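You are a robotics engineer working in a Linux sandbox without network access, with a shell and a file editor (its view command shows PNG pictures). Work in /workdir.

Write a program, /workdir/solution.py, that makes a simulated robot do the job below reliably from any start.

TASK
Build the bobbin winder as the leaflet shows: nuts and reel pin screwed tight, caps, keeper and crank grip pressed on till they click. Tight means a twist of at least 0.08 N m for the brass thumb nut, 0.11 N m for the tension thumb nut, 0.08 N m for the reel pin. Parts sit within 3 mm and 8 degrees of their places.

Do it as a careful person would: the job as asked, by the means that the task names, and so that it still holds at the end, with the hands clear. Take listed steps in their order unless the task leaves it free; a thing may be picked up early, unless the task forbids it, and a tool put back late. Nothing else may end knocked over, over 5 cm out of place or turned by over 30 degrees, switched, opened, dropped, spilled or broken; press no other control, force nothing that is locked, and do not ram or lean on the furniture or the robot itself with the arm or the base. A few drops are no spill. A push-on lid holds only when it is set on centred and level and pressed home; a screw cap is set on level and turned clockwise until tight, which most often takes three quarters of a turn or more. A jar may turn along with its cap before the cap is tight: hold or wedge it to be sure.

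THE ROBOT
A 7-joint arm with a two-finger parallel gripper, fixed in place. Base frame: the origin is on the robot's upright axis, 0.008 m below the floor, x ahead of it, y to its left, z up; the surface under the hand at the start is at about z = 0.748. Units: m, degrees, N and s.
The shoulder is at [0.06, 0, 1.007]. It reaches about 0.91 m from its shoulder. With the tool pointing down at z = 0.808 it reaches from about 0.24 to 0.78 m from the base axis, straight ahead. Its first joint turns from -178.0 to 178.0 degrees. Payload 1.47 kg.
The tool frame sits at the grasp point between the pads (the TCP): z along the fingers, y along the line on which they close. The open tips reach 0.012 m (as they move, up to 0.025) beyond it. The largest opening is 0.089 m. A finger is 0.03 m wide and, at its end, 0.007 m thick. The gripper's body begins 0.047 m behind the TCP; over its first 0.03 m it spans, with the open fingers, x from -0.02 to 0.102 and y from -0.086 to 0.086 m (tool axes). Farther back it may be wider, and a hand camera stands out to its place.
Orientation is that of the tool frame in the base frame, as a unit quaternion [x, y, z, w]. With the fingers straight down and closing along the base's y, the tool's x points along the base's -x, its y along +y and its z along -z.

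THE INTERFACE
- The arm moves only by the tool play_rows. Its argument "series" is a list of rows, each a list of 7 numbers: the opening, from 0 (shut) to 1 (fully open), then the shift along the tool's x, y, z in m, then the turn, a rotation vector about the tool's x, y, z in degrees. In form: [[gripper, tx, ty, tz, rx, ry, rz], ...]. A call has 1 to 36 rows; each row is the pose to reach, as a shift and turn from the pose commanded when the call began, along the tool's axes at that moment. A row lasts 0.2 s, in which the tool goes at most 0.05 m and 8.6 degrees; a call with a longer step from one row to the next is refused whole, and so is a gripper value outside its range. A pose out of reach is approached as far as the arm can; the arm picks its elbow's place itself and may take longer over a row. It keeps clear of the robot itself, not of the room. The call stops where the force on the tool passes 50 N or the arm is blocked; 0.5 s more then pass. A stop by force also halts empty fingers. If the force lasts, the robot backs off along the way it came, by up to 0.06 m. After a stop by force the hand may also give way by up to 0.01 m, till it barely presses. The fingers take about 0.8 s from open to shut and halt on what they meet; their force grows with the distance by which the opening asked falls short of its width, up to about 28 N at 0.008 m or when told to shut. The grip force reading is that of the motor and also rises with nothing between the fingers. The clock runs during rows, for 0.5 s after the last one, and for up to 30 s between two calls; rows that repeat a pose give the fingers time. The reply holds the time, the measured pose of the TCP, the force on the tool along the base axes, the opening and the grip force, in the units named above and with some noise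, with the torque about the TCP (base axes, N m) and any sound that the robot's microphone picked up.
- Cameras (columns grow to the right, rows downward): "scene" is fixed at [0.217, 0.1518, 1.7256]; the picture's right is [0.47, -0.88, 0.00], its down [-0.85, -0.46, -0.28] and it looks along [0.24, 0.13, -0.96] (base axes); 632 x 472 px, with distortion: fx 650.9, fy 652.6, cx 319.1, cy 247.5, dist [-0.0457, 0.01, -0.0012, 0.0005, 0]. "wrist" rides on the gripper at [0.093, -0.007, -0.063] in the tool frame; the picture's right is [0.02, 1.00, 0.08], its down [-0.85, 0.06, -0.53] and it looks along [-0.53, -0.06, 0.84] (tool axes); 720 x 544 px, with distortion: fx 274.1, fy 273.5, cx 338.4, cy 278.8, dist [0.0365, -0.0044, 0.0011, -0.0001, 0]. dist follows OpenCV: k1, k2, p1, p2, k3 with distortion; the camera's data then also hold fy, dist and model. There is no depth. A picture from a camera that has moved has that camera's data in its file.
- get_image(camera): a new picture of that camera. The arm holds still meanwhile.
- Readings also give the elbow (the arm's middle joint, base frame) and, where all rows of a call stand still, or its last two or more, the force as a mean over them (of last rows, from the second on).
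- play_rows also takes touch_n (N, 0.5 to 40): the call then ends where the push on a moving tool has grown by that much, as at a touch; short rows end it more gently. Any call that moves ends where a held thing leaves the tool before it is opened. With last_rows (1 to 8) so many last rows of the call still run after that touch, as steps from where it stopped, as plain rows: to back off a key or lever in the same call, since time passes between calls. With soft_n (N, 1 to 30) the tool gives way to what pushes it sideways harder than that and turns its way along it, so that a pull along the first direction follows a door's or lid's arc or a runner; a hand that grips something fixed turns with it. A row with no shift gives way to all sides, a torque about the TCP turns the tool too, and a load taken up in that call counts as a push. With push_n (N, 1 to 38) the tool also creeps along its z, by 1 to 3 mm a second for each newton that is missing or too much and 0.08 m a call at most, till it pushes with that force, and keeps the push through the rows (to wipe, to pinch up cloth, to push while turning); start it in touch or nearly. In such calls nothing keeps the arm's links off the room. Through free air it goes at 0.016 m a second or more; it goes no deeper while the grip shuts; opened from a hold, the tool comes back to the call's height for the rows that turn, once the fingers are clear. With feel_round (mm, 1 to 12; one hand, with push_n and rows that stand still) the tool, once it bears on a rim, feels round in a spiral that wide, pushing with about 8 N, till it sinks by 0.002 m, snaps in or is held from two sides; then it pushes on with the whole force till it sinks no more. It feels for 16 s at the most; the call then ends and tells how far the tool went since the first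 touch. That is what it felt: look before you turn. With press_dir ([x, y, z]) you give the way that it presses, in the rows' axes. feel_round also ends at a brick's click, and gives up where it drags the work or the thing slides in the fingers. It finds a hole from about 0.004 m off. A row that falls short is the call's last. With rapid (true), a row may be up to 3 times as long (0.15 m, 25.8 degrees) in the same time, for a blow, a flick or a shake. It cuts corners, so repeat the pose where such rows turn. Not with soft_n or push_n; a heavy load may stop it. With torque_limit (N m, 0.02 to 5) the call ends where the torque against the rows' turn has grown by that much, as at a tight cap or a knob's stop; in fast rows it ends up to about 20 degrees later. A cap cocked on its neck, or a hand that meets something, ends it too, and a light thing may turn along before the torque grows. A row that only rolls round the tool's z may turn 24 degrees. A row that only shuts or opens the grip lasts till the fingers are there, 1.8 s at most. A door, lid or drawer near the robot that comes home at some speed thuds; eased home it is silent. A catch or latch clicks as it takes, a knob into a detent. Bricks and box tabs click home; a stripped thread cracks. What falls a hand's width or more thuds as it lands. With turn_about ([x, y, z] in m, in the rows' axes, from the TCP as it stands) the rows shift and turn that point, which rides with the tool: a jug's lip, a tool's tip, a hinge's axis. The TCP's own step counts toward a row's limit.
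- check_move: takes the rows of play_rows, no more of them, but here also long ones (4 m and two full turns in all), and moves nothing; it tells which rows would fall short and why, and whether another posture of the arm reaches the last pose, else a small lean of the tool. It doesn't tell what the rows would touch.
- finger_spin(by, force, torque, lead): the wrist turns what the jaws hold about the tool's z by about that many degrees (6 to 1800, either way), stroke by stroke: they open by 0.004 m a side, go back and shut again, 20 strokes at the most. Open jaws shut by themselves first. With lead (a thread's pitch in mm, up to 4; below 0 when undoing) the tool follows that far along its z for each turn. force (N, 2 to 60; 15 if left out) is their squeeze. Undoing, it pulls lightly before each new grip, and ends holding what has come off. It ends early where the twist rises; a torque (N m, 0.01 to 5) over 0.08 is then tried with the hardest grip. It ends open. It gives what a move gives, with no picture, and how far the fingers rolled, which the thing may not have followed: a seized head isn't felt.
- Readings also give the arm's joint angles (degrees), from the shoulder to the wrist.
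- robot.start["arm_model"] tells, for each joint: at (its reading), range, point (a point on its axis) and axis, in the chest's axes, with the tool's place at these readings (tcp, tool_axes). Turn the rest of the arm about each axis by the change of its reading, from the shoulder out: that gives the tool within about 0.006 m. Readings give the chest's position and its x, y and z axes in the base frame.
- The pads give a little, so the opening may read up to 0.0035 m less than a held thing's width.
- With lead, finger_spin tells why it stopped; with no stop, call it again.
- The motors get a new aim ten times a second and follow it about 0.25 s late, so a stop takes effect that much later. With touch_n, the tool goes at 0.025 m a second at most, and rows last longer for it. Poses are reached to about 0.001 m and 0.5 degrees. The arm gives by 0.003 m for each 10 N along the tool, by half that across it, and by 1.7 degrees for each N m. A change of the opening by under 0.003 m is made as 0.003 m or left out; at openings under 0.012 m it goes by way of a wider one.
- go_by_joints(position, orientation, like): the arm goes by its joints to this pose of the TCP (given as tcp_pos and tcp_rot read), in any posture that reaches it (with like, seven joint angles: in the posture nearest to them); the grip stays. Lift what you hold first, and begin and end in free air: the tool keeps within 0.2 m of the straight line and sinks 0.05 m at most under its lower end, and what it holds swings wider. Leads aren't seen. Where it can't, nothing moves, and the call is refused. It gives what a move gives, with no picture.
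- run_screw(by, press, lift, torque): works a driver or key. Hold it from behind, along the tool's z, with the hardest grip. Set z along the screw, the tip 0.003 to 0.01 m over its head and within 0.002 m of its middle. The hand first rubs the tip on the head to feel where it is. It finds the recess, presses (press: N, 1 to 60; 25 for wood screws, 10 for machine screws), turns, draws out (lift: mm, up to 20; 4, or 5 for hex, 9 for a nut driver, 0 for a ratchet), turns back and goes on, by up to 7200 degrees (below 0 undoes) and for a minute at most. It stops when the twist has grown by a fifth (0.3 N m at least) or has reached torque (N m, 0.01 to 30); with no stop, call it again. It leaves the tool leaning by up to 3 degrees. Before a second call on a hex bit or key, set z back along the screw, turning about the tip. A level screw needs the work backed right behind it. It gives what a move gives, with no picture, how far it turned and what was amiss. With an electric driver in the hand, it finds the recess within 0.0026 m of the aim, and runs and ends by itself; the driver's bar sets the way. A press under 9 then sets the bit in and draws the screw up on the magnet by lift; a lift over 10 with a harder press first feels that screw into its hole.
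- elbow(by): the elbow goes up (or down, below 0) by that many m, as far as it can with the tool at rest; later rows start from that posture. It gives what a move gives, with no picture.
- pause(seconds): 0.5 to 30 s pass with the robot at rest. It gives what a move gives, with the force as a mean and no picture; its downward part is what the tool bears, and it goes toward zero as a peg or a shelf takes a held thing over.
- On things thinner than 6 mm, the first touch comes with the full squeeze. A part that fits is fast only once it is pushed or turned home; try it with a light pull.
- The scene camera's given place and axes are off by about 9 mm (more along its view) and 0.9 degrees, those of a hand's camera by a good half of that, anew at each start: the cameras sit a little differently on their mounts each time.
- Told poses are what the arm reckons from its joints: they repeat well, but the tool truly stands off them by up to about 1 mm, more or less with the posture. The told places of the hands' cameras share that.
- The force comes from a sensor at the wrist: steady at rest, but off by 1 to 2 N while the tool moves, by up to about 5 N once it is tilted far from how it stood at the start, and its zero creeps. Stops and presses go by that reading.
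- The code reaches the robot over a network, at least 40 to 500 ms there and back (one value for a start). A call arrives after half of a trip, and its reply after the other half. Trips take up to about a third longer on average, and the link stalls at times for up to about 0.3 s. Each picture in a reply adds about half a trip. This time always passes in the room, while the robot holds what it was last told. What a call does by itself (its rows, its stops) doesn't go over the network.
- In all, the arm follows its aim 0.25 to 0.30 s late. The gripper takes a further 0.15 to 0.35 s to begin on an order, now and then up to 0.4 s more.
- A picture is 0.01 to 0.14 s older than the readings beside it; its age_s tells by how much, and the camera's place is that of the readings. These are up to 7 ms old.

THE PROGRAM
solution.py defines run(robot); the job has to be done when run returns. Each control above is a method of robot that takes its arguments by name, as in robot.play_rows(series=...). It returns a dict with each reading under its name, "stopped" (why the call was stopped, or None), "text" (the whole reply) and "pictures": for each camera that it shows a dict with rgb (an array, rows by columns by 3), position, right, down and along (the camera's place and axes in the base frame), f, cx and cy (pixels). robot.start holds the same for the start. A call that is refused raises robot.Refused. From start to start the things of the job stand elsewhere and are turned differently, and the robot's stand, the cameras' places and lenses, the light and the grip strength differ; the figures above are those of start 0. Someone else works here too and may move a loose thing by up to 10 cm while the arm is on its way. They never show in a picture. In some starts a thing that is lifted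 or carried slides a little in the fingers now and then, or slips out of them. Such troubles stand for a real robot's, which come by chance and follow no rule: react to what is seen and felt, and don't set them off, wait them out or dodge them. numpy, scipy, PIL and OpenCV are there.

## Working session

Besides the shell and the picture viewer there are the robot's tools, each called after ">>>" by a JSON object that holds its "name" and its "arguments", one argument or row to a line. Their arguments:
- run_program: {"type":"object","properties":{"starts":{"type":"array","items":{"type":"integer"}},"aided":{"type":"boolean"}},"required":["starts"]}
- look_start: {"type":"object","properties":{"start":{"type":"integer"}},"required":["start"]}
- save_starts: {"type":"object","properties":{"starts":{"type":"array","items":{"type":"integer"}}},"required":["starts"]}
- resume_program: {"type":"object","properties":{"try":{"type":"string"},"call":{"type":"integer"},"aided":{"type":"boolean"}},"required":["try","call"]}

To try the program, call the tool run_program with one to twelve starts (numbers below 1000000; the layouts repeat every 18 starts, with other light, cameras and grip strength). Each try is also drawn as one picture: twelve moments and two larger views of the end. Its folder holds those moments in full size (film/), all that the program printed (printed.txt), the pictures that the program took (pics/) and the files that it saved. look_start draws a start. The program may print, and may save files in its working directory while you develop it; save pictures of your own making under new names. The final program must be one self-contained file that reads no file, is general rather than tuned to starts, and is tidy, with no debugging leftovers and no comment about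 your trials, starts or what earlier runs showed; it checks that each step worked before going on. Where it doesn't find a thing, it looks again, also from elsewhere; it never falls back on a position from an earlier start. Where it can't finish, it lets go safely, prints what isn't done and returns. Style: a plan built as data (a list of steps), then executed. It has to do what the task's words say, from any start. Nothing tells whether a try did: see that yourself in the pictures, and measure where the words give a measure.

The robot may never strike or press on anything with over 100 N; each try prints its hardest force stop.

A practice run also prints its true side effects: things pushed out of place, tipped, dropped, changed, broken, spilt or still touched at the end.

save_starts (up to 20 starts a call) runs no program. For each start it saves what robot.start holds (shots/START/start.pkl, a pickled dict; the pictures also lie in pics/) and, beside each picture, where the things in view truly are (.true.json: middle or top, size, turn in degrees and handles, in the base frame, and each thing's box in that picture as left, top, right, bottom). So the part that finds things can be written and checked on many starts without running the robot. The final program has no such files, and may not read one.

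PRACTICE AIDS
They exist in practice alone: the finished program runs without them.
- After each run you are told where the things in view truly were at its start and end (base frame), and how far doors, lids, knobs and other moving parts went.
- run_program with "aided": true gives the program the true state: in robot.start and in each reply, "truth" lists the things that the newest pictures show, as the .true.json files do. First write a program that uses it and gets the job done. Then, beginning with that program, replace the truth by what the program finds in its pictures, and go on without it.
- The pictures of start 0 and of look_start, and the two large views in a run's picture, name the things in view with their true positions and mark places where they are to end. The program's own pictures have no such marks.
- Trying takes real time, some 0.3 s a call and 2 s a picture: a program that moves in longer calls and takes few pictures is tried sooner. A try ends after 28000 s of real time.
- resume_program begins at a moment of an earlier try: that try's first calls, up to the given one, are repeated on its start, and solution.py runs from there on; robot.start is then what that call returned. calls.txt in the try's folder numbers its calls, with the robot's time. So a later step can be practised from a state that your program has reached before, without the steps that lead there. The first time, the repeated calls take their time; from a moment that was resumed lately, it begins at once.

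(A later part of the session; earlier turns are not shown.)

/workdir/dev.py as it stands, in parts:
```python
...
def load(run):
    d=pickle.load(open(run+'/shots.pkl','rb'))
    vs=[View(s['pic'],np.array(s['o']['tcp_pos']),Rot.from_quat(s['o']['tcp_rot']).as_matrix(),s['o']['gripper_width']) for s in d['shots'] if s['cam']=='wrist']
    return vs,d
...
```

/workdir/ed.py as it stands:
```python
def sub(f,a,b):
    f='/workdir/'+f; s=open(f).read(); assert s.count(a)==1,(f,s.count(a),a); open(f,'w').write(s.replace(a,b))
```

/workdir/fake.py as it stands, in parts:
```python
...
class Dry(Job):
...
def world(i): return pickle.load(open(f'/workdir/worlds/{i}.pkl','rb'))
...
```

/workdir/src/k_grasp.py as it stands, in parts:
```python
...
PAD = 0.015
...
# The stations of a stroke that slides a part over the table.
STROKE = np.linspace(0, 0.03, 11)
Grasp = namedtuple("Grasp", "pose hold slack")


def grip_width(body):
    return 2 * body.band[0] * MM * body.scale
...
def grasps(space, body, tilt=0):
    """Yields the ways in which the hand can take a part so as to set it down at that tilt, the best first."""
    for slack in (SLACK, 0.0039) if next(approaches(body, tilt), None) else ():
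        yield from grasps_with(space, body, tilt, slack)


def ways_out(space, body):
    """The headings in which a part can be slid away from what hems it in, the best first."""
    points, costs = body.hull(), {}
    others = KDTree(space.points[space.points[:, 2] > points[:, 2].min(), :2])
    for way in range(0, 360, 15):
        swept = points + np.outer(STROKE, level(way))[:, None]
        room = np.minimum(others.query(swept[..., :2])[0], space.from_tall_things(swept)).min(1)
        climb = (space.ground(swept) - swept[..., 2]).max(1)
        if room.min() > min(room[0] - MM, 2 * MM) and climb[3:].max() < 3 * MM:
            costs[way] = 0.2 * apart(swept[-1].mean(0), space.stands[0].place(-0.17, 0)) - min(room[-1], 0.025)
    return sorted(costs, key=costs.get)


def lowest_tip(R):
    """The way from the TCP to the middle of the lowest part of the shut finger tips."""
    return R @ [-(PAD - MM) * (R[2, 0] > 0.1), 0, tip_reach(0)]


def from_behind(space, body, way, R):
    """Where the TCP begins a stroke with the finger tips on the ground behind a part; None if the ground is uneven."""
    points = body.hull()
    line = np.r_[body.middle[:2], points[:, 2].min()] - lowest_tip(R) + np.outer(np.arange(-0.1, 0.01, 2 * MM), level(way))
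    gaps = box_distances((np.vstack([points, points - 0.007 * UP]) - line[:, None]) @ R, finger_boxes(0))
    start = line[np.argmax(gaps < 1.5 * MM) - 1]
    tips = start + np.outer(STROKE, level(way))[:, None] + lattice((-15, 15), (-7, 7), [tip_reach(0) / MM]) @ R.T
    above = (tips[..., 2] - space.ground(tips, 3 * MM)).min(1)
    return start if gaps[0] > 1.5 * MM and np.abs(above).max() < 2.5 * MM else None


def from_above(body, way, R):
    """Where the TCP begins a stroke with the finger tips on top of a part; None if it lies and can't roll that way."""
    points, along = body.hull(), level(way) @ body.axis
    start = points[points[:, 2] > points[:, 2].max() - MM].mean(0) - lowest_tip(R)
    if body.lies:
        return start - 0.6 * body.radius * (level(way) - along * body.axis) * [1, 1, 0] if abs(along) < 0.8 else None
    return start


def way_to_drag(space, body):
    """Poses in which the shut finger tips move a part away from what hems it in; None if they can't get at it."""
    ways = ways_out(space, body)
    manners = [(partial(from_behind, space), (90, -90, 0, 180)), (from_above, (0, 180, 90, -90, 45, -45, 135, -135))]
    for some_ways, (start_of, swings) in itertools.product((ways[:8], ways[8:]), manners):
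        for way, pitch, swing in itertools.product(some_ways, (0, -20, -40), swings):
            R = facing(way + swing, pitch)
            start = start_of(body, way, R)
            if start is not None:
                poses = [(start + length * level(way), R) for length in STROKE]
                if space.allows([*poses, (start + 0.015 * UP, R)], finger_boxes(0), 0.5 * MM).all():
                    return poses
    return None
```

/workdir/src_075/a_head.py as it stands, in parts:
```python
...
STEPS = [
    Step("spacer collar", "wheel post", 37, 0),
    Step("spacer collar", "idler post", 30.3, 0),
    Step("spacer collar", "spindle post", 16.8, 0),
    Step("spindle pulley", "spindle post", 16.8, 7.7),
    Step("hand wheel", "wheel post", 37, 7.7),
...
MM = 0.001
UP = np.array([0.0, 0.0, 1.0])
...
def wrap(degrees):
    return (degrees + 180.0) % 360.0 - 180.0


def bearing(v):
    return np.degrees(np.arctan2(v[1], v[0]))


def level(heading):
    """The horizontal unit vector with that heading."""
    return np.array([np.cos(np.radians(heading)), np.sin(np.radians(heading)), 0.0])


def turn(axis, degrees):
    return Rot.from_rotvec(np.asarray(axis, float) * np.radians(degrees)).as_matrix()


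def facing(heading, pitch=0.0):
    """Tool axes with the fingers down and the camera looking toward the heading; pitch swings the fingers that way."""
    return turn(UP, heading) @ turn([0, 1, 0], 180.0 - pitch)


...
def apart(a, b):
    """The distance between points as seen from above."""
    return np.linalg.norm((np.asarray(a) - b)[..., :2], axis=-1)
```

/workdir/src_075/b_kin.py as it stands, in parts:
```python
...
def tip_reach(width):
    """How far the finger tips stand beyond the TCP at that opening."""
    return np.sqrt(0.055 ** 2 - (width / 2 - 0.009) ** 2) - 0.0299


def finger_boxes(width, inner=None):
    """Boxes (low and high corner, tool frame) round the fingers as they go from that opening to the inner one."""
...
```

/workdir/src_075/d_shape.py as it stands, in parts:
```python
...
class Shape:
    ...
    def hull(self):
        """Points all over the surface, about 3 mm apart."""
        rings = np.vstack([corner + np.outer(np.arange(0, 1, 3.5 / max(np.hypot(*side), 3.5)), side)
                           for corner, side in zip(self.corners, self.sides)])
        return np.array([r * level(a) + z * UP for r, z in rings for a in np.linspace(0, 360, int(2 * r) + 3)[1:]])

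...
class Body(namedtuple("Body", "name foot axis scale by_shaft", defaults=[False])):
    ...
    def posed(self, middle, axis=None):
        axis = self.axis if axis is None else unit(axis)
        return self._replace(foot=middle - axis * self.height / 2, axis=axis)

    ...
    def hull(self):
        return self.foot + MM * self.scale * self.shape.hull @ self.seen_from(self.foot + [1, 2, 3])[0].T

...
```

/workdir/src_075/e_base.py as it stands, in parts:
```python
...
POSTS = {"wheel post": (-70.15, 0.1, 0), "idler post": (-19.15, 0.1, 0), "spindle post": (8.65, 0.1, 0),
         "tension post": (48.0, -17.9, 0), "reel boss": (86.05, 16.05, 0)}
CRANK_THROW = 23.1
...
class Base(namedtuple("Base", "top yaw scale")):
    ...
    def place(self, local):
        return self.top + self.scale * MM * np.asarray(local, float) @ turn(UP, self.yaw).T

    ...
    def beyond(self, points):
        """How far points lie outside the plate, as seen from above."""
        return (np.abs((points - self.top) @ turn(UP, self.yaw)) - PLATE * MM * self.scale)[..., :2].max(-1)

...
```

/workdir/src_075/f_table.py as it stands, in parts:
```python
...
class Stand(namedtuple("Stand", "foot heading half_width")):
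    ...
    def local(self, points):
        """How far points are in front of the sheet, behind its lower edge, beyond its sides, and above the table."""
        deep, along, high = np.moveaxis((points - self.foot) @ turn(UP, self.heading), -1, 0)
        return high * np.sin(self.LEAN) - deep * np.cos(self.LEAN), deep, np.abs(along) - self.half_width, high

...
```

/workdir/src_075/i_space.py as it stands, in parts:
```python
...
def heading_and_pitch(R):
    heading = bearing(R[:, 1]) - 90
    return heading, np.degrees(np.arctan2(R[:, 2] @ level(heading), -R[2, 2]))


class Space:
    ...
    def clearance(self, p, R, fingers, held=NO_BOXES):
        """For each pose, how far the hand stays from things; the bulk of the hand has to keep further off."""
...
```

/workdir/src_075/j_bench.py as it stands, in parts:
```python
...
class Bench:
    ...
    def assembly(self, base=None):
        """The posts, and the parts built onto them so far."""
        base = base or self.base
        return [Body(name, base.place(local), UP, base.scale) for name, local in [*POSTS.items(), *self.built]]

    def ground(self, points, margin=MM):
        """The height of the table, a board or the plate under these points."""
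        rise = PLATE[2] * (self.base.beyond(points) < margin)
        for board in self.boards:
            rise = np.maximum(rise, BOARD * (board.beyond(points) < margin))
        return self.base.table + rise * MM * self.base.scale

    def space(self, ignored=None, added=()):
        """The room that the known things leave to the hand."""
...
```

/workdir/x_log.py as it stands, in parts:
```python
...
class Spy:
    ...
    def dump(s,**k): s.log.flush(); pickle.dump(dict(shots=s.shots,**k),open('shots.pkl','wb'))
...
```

```bash
cd /workdir && python3 - <<'E'
from ed import sub
f='src/k_grasp.py'
sub(f,'''STROKE = np.linspace(0, 0.03, 11)
''','''STROKE = np.linspace(0, 0.03, 11)
# Pitches of the hand for such a stroke, each with the spot of the finger tips (mm along the tool's x) that meets the part:
# the middle of their lowest part or, for want of room, one of their ends.
TIPS = [(0, 0), (-20, -14), (-40, -14)], [(0, -11), (0, 11)]
''')
sub(f,'''            costs[way] = 0.2 * apart(swept[-1].mean(0), space.stands[0].place(-0.17, 0)) - min(room[-1], 0.025)
''','''            costs[way] = (0.2 * apart(swept[-1].mean(0), space.stands[0].place(-0.17, 0)) - min(room[-1], 0.025)
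                          + 0.005 * (room[3:] < 1.5 * MM).sum())
''')
sub(f,'''def lowest_tip(R):
    """The way from the TCP to the middle of the lowest part of the shut finger tips."""
    return R @ [-(PAD - MM) * (R[2, 0] > 0.1), 0, tip_reach(0)]


''','')
sub(f,'def from_behind(space, body, way, R):','def from_behind(space, body, way, R, tip):')
sub(f,'points[:, 2].min()] - lowest_tip(R) + np','points[:, 2].min()] - tip + np')
sub(f,'def from_above(body, way, R):','def from_above(body, way, R, tip):')
sub(f,'.mean(0) - lowest_tip(R)','.mean(0) - R @ tip')
sub(f,'points[:, 2].min()] - tip + np','points[:, 2].min()] - R @ tip + np')
sub(f,'''    for some_ways, (start_of, swings) in itertools.product((ways[:8], ways[8:]), manners):
        for way, pitch, swing in itertools.product(some_ways, (0, -20, -40), swings):
            R = facing(way + swing, pitch)
            start = start_of(body, way, R)
''','''    for tips, some_ways, (start_of, swings) in itertools.product(TIPS, (ways[:8], ways[8:]), manners):
        for way, (pitch, spot), swing in itertools.product(some_ways, tips, swings):
            R = facing(way + swing, pitch)
            start = start_of(body, way, R, [spot * MM, 0, tip_reach(0)])
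''')
sub(f,'''            if start is not None:
                poses''','''            if start is not None and space.clearance(start[None], R[None], finger_boxes(0))[0] > 0.5 * MM:
                poses''')
E
grep -n lowest_tip src/*.py
cat > t96.py <<'E'
from fake import *
w=pickle.load(open('w3139.pkl','rb'))
j=Dry(w); b=j.bench; g=b.loose[0]; sp=b.space(g)
t=time.time(); print(ways_out(sp,g)); P=way_to_drag(sp,g); p,R=P[0]
print(np.round(heading_and_pitch(R)),'way',round(bearing(P[-1][0]-p)),(g.middle-p)@R*1e3,'%.1fs'%(time.time()-t))
E
python3 t96.py
cat > t97.py <<'E'
from fake import *
rng=np.random.default_rng(int(sys.argv[1])); T=time.time()
while time.time()-T<float(sys.argv[2]):
    i=rng.integers(18); j=Dry(world(i)); b=j.bench; k=rng.integers(len(STEPS)); step=STEPS[k]
    if step.part=='hand wheel': continue
    for s in STEPS[:k]:
        b.built.append((s.part,j.local(s,s.seat)))
        if s.part=='hand wheel': b.built.append(("crank pin", POSTS["wheel post"] + CRANK_THROW * level(0) + 17.7 * UP))
    for s in STEPS[:k+1]:
        g=next((o for o in b.loose if o.name==s.part),None); b.loose=[o for o in b.loose if o is not g]
    if g is None: continue
    lying=step.part not in('tension disc','felt washer','idler wheel') and (rng.random()<.6 or step.part=='reel pin')
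    axis=level(rng.uniform(0,360)) if lying else UP
    # slide in toward the assembly (on the plate) or toward the plate (on the table) till it touches
    onplate=rng.random()<.7
    A=KDTree(np.vstack([o.hull() for o in b.assembly()+b.loose]))
    goal=b.base.place(np.array([rng.uniform(-100,100),0,0])); way=level(b.base.yaw+rng.choice([-90,90])+rng.uniform(-50,50)); last=None; hit=False
    for d in np.arange(.09,-.02,-.0005):
        c=g.posed(goal+d*way,axis); h=c.hull(); c=c.posed(c.middle+((b.base.top[2] if onplate else b.base.table)-h[:,2].min())*UP); h=c.hull()
        if A.query(h)[0].min()<1.2*MM or (not onplate and b.base.beyond(h[h[:,2]<b.base.top[2]]).min()<.3*MM): hit=True; break
        last=c
    if last is None or not hit or (onplate and b.base.beyond(last.middle)>-3*MM) or (not onplate and b.ground(last.hull()).max()>b.base.table+MM and b.base.beyond(last.hull()).min()>2*MM): continue
    g=last._replace(by_shaft=step.part=='reel pin'); b.loose.append(g); sp=b.space(g); t=time.time()
    res='grasp' if any(next(grasps(sp,g,tilt),None) for tilt in ((0,90) if lying else (0,))) else None
    if not res:
        P=way_to_drag(sp,g)
        if P: p,R=P[0]; res='drag pitch %.0f at %s'%(heading_and_pitch(R)[1],np.round((g.middle-p)@R*1e3))
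        else:
            res='NONE ways %d'%len(ways_out(sp,g)); pickle.dump(dict(base=tuple(b.base),stands=[tuple(t) for t in b.stands],boards=[tuple(t) for t in b.boards],loose=[tuple(o) for o in b.loose],built=b.built),open('/tmp/none_%d_%d.pkl'%(i,k),'wb'))
    print(i,k,step.part,'lying' if lying else 'up','plate' if onplate else 'table',np.round((g.middle-b.base.top)@turn(UP,b.base.yaw)*1e3),round(wrap(bearing(g.axis)-b.base.yaw)) if lying else '',res,'%.0fs'%(time.time()-t),flush=True)
E
export OMP_NUM_THREADS=1 OPENBLAS_NUM_THREADS=1; python3 t97.py 1 100 > /tmp/a1 2>&1 & python3 t97.py 2 100 > /tmp/a2 2>&1; wait; cat /tmp/a1 /tmp/a2 | grep -vc xxxx; cat /tmp/a1 /tmp/a2 | grep -v ' grasp '; cat x_t2.py x_run.py; grep -n -B3 -A3 '^14[0-9] ' runs/075_start3139/calls.txt | head -0
```

```text
[345, 0, 330, 15, 315, 105, 90, 30, 75, 45, 60, 120, 135, 300, 150, 285, 165, 270, 180, 255, 195, 240, 225, 210]
[-105.    0.] way -15 [-11.    20.    17.11] 6.6s
58
4 6 brass thumb nut lying plate [54. -1.  9.] -12 drag pitch -20 at [-11. -22.  16.] 4s
8 12 tension disc up plate [ 23. -12.   2.]  NONE ways 24 16s
6 9 bobbin lying plate [-94.  36.  10.] -138 drag pitch 0 at [-4. -3. 34.] 6s
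8 7 idler cap lying plate [48. -0.  7.] 142 drag pitch -20 at [-13.   1.  32.] 4s
14 13 tension spring lying plate [-6. 24.  7.] -1 drag pitch 0 at [ 11. -20.  18.] 17s
17 9 bobbin lying plate [-28.  29.  10.] 173 drag pitch 0 at [-6. -2. 34.] 8s
13 16 felt washer up plate [-71.  23.   2.]  NONE ways 24 24s
10 18 reel cap lying plate [ -5. -25.   9.] -164 drag pitch 0 at [-4. -0. 33.] 9s
1 18 reel cap up plate [70.  7.  6.]  NONE ways 24 27s
8 7 idler cap lying table [ -2. -52.  -7.] 50 drag pitch 0 at [-3.  3. 31.] 1s
15 13 tension spring lying plate [-41.  29.   6.] -65 drag pitch -20 at [-12.   1.  31.] 5s
2 17 thread reel lying plate [40. 20. 16.] -35 drag pitch 0 at [-6. -5. 39.] 14s
1 16 felt washer up plate [38.  2.  2.]  drag pitch 0 at [-11.   0.  26.] 18s
15 2 spacer collar lying table [ 95. -49.  -7.] -136 drag pitch 0 at [-3.  2. 31.] 1s
_wrap('drag',before=lambda j,b:('drag',b.name,b.middle*1e3,'tilt %.0f'%b.tilt,'axis %.0f'%bearing(b.axis)))
_wrap('locate',after=lambda j,o,n:('located',n,o.middle*1e3,'tilt %.0f'%o.tilt,'axis %.0f'%bearing(o.axis),'missing',j.bench.missing,[(x.name[:8],np.round(x.middle*1e3).tolist(),round(x.tilt)) for x in j.bench.loose if 'pin' in x.name]))
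FROM,TO,TRIES=8,9,3
def run(robot):
    robot=Spy(robot); job=Job(robot); b=job.bench; JOBS.append(job)
    try:
        job.arm.move(job.arm.tcp*[.8,.8,1]+[0,0,.08]); b.find_base()
        for s in STEPS[:FROM]: b.built.append((s.part,job.local(s,s.seat)))
        b.base=b.right_way_round([b.look()],b.base); robot.say('base',b.base)
        b.feel_plate(); job.stand_back(); b.missing=[s.part for s in STEPS[FROM:]]+["pin holder"]; b.search()
        for x in b.loose: robot.say('found',x.name,x.middle*1e3,'tilt %.0f'%x.tilt)
        for s in STEPS[FROM:TO]: job.do(s)
    except MISHAPS as e: print(e)
    finally: robot.dump(states=STATES,**state(b))
_run=run; _do=Job.do; _prep=Job.prepare; STATES=[]; JOBS=[]
def do(job,step):
    r=job.arm.robot; r.say('STEP',step.part); STATES.append(copy.deepcopy(dict(state(job.bench),n=r.n))); return _do(job,step)
def prep(job):
    JOBS.append(job); _prep(job)
    if job.bench.missing: print('missing',job.bench.missing)
    for x in job.bench.loose: job.arm.robot.say('found',x.name,x.middle*1e3,'tilt %.0f'%x.tilt)
Job.do=do; Job.prepare=prep
def _wrap(name,before=None,after=None):
    f=getattr(Job,name)
    def g(job,*a,**k):
        if before: job.arm.robot.say(*before(job,*a))
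        o=f(job,*a,**k)
        if after: job.arm.robot.say(*after(job,o,*a))
        return o
    setattr(Job,name,g)
_wrap('take',before=lambda j,b,g:('take',b.name,0,'[] hold',g.hold.foot*1e3,np.round(heading_and_pitch(g.pose[1]))))
_wrap('shift_on_table',after=lambda j,o,b:('seen',o[:2]*1e3))
_wrap('note_crank',after=lambda j,o,*a:('crank %.1f'%j.crank,))
_wrap('lower',after=lambda j,o,s:('left %.2f'%j.above_seat(s),))
_wrap('screw',after=lambda j,o,s:('total %.0f'%o,))
_wrap('height_on_post',after=lambda j,o,*a:('onpost',o))
_att=Job.attempt
def attempt(job,step):
    try: return _att(job,step)
    except MISHAPS as e: job.arm.robot.say('TROUBLE',e); raise
Job.attempt=attempt
def run(robot):
    robot=Spy(robot)
    try: _run(robot); JOBS[0].bench.look()
    finally: robot.dump(states=STATES,**state(JOBS[0].bench))
import os
_N=int(''.join(c for c in os.getcwd().split('start')[-1] if c.isdigit()) or 0) if 'start' in os.getcwd() else 0
if 900<=_N<1800:
    _rng=np.random.default_rng(_N); _travel=Job.travel; _drops=set(_rng.choice(19,5,replace=False))|({15} if _N%2 else set())
    def travel(job,space,pose):
        k=len(STATES)-1
        if job.hold and k in _drops:
            _drops.discard(k); job.arm.lift_elbow(); way=space.route(pose,0.0,room_for(job.hold))
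            if way:
                job.arm.follow(way[:1+int(len(way)*_rng.uniform(.25,.85))]); job.arm.grip(job.arm.width+.008); job.arm.grip(0)
                job.arm.robot.say('DROPPED',job.hold.name); raise Trouble('the held thing left the tool')
        return _travel(job,space,pose)
    Job.travel=travel
if 1800<=_N<2700:
    _rng=np.random.default_rng(_N); _travel=Job.travel; _drops=set(_rng.choice(19,5,replace=False))|({15} if _N%2 else set())
    def travel(job,space,pose):
        k=len(STATES)-1
        if job.hold and k in _drops:
            _drops.discard(k); b=job.bench
            for spot in b.free_spots(b.base.top,max(job.hold.radius,job.hold.height/2),False):
                P=[]
                for h in _rng.uniform(0,360,4):
                    R=facing(h,-60); t=job.hold.moved(0,R); P.append((spot-np.r_[t.middle[:2],min(t.hull()[:,2].min(),-.027)-.004],R))
                P=space.pick_of(P,fingers_round(job.hold),least=.004)
                if P and space.route(P,0.0,room_for(job.hold)):
                    _travel(job,space,P); job.arm.grip(job.arm.width+.008); job.arm.rise(job.arm.tcp[2]+.05); job.arm.grip(0)
                    job.arm.robot.say('DROPPED',job.hold.name); raise Trouble('the held thing left the tool')
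        return _travel(job,space,pose)
    Job.travel=travel
_rem=Job.remedy; _vop=Job.views_of_post
def vop(job,step): job.lastviews=_vop(job,step); return job.lastviews
def rem(job,step):
    o=_rem(job,step); V=job.lastviews; part,soft=job.target(step),job.target(STEPS[16])
    job.arm.robot.say('remedy',agreement(V,part,np.array([0*UP,soft.foot-part.foot])),'askew %.2f'%max(slide([v.past([part]) for v in V],soft.posed(soft.middle+.01*level(a)),NUDGES).score for a in range(0,360,20))); return o
Job.remedy=rem; Job.views_of_post=vop
```

```bash
cd /workdir && sed -i 's/^FROM,TO,TRIES=.*/FROM,TO,TRIES=2,3,4/' x_t2.py && cat src/*.py x_log.py x_run.py x_t2.py > solution.py && tail -2 runs/075_start3139/calls.txt
```

```text
249 731.1 s play_rows
250 732.6 s play_rows
```

>>> {"name": "resume_program", "arguments": {
  "try": "075_start3139",
  "call": 250
}}

```text
start 3139: the program crashed; ended at 733 s after 0 calls; force stops 0; side effects: none; picture: runs/076_start3139/film.png
truly, at the start (base frame, m): winder base middle [0.48, 0.21, 0.773], turned -81.0 degrees; spacer collar middle [0.396, 0.109, 0.751], turned 54.0 degrees; spacer collar middle [0.373, 0.323, 0.751], turned -52.0 degrees; spacer collar middle [0.391, 0.257, 0.751], turned 44.0 degrees; hand wheel middle [0.463, 0.436, 0.767], turned 45.0 degrees; idler wheel middle [0.347, 0.385, 0.76], turned 80.0 degrees; spindle pulley middle [0.273, 0.147, 0.764], turned -79.0 degrees; bobbin middle [0.357, 0.185, 0.753], turned 43.0 degrees; tension disc middle [0.38, 0.033, 0.762], turned 102.0 degrees; tension disc middle [0.381, -0.038, 0.762], turned -71.0 degrees; tension spring middle [0.333, 0.098, 0.753], turned 176.0 degrees; felt washer middle [0.501, -0.035, 0.763],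 turned 117.0 degrees; thread reel middle [0.672, -0.025, 0.771], turned -70.0 degrees; brass thumb nut middle [0.44, 0.38, 0.759], turned 161.0 degrees; crank grip middle [0.304, 0.233, 0.754], turned 94.0 degrees; idler cap middle [0.307, 0.153, 0.753], turned 100.0 degrees
truly, at the end (base frame, m): winder base middle [0.48, 0.21, 0.773], turned -81.0 degrees; spacer collar middle [0.479, 0.293, 0.768], turned 46.0 degrees; spacer collar middle [0.477, 0.23, 0.766], turned -103.0 degrees; spacer collar middle [0.468, 0.282, 0.766], turned 1.0 degrees; hand wheel middle [0.463, 0.436, 0.767], turned 45.0 degrees; idler wheel middle [0.347, 0.385, 0.76], turned 80.0 degrees; spindle pulley middle [0.273, 0.147, 0.764], turned -79.0 degrees; bobbin middle [0.357, 0.185, 0.753], turned 43.0 degrees; tension disc middle [0.38, 0.033, 0.762], turned 102.0 degrees; tension disc middle [0.381, -0.038, 0.762], turned -71.0 degrees; tension spring middle [0.333, 0.098, 0.753], turned 176.0 degrees; thread reel middle [0.672, -0.025, 0.771], turned -70.0 degrees; brass thumb nut middle [0.44, 0.38, 0.759], turned 161.0 degrees; crank grip middle [0.304, 0.233, 0.754], turned 94.0 degrees; idler cap middle [0.307, 0.153, 0.753], turned 100.0 degrees; bobbin keeper middle [0.558, 0.242, 0.754], turned 101.0 degrees
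Traceback (most recent call last):
  File "solution.py", line 2647, in run
    robot=Spy(robot); job=Job(robot); b=job.bench; JOBS.append(job)
                          ~~~^^^^^^^
  File "solution.py", line 1946, in __init__
    self.arm = Arm(robot)
               ~~~^^^^^^^
  File "solution.py", line 1150, in __init__
    self.camera = (np.array(robot.start["pictures"]["wrist"]["position"]) - self.tcp) @ self.tool
                            ~~~~~~~~~~~~~~~~~~~~~~~^^^^^^^^^
KeyError: 'wrist'
```

```bash
cd /workdir && grep get_image runs/075_start3139/calls.txt | tail -2
```

```text
245 705.8 s get_image
248 714.1 s get_image
```

>>> {"name": "resume_program", "arguments": {
  "try": "075_start3139",
  "call": 248
}}

```text
start 3139: the program ran to its end; ended at 1072 s after 137 calls; force stops 0; side effects: none; picture: runs/077_start3139/film.png
truly, at the start (base frame, m): winder base middle [0.48, 0.21, 0.773], turned -81.0 degrees; spacer collar middle [0.396, 0.109, 0.751], turned 54.0 degrees; spacer collar middle [0.373, 0.323, 0.751], turned -52.0 degrees; spacer collar middle [0.391, 0.257, 0.751], turned 44.0 degrees; hand wheel middle [0.463, 0.436, 0.767], turned 45.0 degrees; idler wheel middle [0.347, 0.385, 0.76], turned 80.0 degrees; spindle pulley middle [0.273, 0.147, 0.764], turned -79.0 degrees; bobbin middle [0.357, 0.185, 0.753], turned 43.0 degrees; tension disc middle [0.38, 0.033, 0.762], turned 102.0 degrees; tension disc middle [0.381, -0.038, 0.762], turned -71.0 degrees; tension spring middle [0.333, 0.098, 0.753], turned 176.0 degrees; felt washer middle [0.501, -0.035, 0.763], turned 117.0 degrees; thread reel middle [0.672, -0.025, 0.771], turned -70.0 degrees; brass thumb nut middle [0.44, 0.38, 0.759],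 turned 161.0 degrees; crank grip middle [0.304, 0.233, 0.754], turned 94.0 degrees; idler cap middle [0.307, 0.153, 0.753], turned 100.0 degrees
truly, at the end (base frame, m): winder base middle [0.48, 0.21, 0.773], turned -81.0 degrees; spacer collar middle [0.482, 0.201, 0.766], turned -5.0 degrees; spacer collar middle [0.477, 0.23, 0.766], turned -103.0 degrees; spacer collar middle [0.468, 0.282, 0.766], turned 1.0 degrees; hand wheel middle [0.463, 0.436, 0.767], turned 45.0 degrees; idler wheel middle [0.347, 0.385, 0.76], turned 80.0 degrees; spindle pulley middle [0.273, 0.147, 0.764], turned -79.0 degrees; bobbin middle [0.357, 0.185, 0.753], turned 43.0 degrees; tension disc middle [0.38, 0.033, 0.762], turned 102.0 degrees; tension spring middle [0.333, 0.098, 0.753], turned 176.0 degrees; thread reel middle [0.672, -0.025, 0.771], turned -70.0 degrees; brass thumb nut middle [0.44, 0.38, 0.759], turned 161.0 degrees; crank grip middle [0.304, 0.233, 0.754], turned 94.0 degrees; idler cap middle [0.307, 0.153, 0.753], turned 100.0 degrees; bobbin keeper middle [0.558, 0.242, 0.754], turned 101.0 degrees; reel cap middle [0.572, 0.302, 0.753], turned -175.0 degrees
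```

```bash
cd /workdir && grep -a '#\|drag\|located\|take \|TROUBLE\|onpost' runs/077_start3139/log.txt | grep -av found | cut -c1-150 | head -30; cat src/*.py > solution.py && awk 'length>128' solution.py && python3 -m pyflakes solution.py; python3 -c "import ast;ast.parse(open('solution.py').read())" && cp solution.py sol_078.py && cp -r src src_078 && diff sol_075.py solution.py
```

```text
# base Base(top=array([0.48, 0.21, 0.76]), yaw=np.float64(279.3776875657853), scale=np.float64(1.0370409268229075))
# STEP spacer collar
# located spacer collar [479.15 293.06 768.32] tilt 89 axis 136 missing [] [('spindle ', [272.0, 147.0, 764.0], 0), ('reel pin', [584.0, 50.0, 792.0],
# drag spacer collar [479.15 293.06 768.32] tilt 89 axis 136
# located spacer collar [485.2  289.89 768.18] tilt 89 axis 118 missing [] [('spindle ', [272.0, 147.0, 764.0], 0), ('reel pin', [584.0, 50.0, 792.0],
# drag spacer collar [485.2  289.89 768.18] tilt 89 axis 118
# located spacer collar [497.93 290.84 768.17] tilt 90 axis -77 missing [] [('spindle ', [272.0, 147.0, 764.0], 0), ('reel pin', [584.0, 50.0, 792.0],
# take spacer collar 0 [] hold [-13.93  -0.    23.94] [-243.   10.]
# seen [-0.17  0.15]
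# located spacer collar [377.74 274.83 751.04] tilt 0 axis 0 missing [] [('spindle ', [272.0, 147.0, 764.0], 0), ('reel pin', [584.0, 50.0, 792.0], 0)
# take spacer collar 0 [] hold [ 0.    0.   26.94] [-210.    0.]
# seen [-0.08 -0.07]
# left -0.03
# onpost 1.0
1752a1753,1755
> # Pitches of the hand for such a stroke, each with the spot of the finger tips (mm along the tool's x) that meets the part:
> # the middle of their lowest part or, for want of room, one of their ends.
> TIPS = [(0, 0), (-20, -14), (-40, -14)], [(0, -11), (0, 11)]
1887c1890,1891
<             costs[way] = 0.2 * apart(swept[-1].mean(0), space.stands[0].place(-0.17, 0)) - min(room[-1], 0.025)
---
>             costs[way] = (0.2 * apart(swept[-1].mean(0), space.stands[0].place(-0.17, 0)) - min(room[-1], 0.025)
>                           + 0.005 * (room[3:] < 1.5 * MM).sum())
1891,1896c1895
< def lowest_tip(R):
<     """The way from the TCP to the middle of the lowest part of the shut finger tips."""
<     return R @ [-(PAD - MM) * (R[2, 0] > 0.1), 0, tip_reach(0)]
< 
< 
< def from_behind(space, body, way, R):
---
> def from_behind(space, body, way, R, tip):
1899c1898
<     line = np.r_[body.middle[:2], points[:, 2].min()] - lowest_tip(R) + np.outer(np.arange(-0.1, 0.01, 2 * MM), level(way))
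---
>     line = np.r_[body.middle[:2], points[:, 2].min()] - R @ tip + np.outer(np.arange(-0.1, 0.01, 2 * MM), level(way))
1907c1906
< def from_above(body, way, R):
---
> def from_above(body, way, R, tip):
1910c1909
<     start = points[points[:, 2] > points[:, 2].max() - MM].mean(0) - lowest_tip(R)
---
>     start = points[points[:, 2] > points[:, 2].max() - MM].mean(0) - R @ tip
1920,1921c1919,1920
<     for some_ways, (start_of, swings) in itertools.product((ways[:8], ways[8:]), manners):
<         for way, pitch, swing in itertools.product(some_ways, (0, -20, -40), swings):
---
>     for tips, some_ways, (start_of, swings) in itertools.product(TIPS, (ways[:8], ways[8:]), manners):
>         for way, (pitch, spot), swing in itertools.product(some_ways, tips, swings):
1923,1924c1922,1923
<             start = start_of(body, way, R)
<             if start is not None:
---
>             start = start_of(body, way, R, [spot * MM, 0, tip_reach(0)])
>             if start is not None and space.clearance(start[None], R[None], finger_boxes(0))[0] > 0.5 * MM:
python3.13: No module named pyflakes
```

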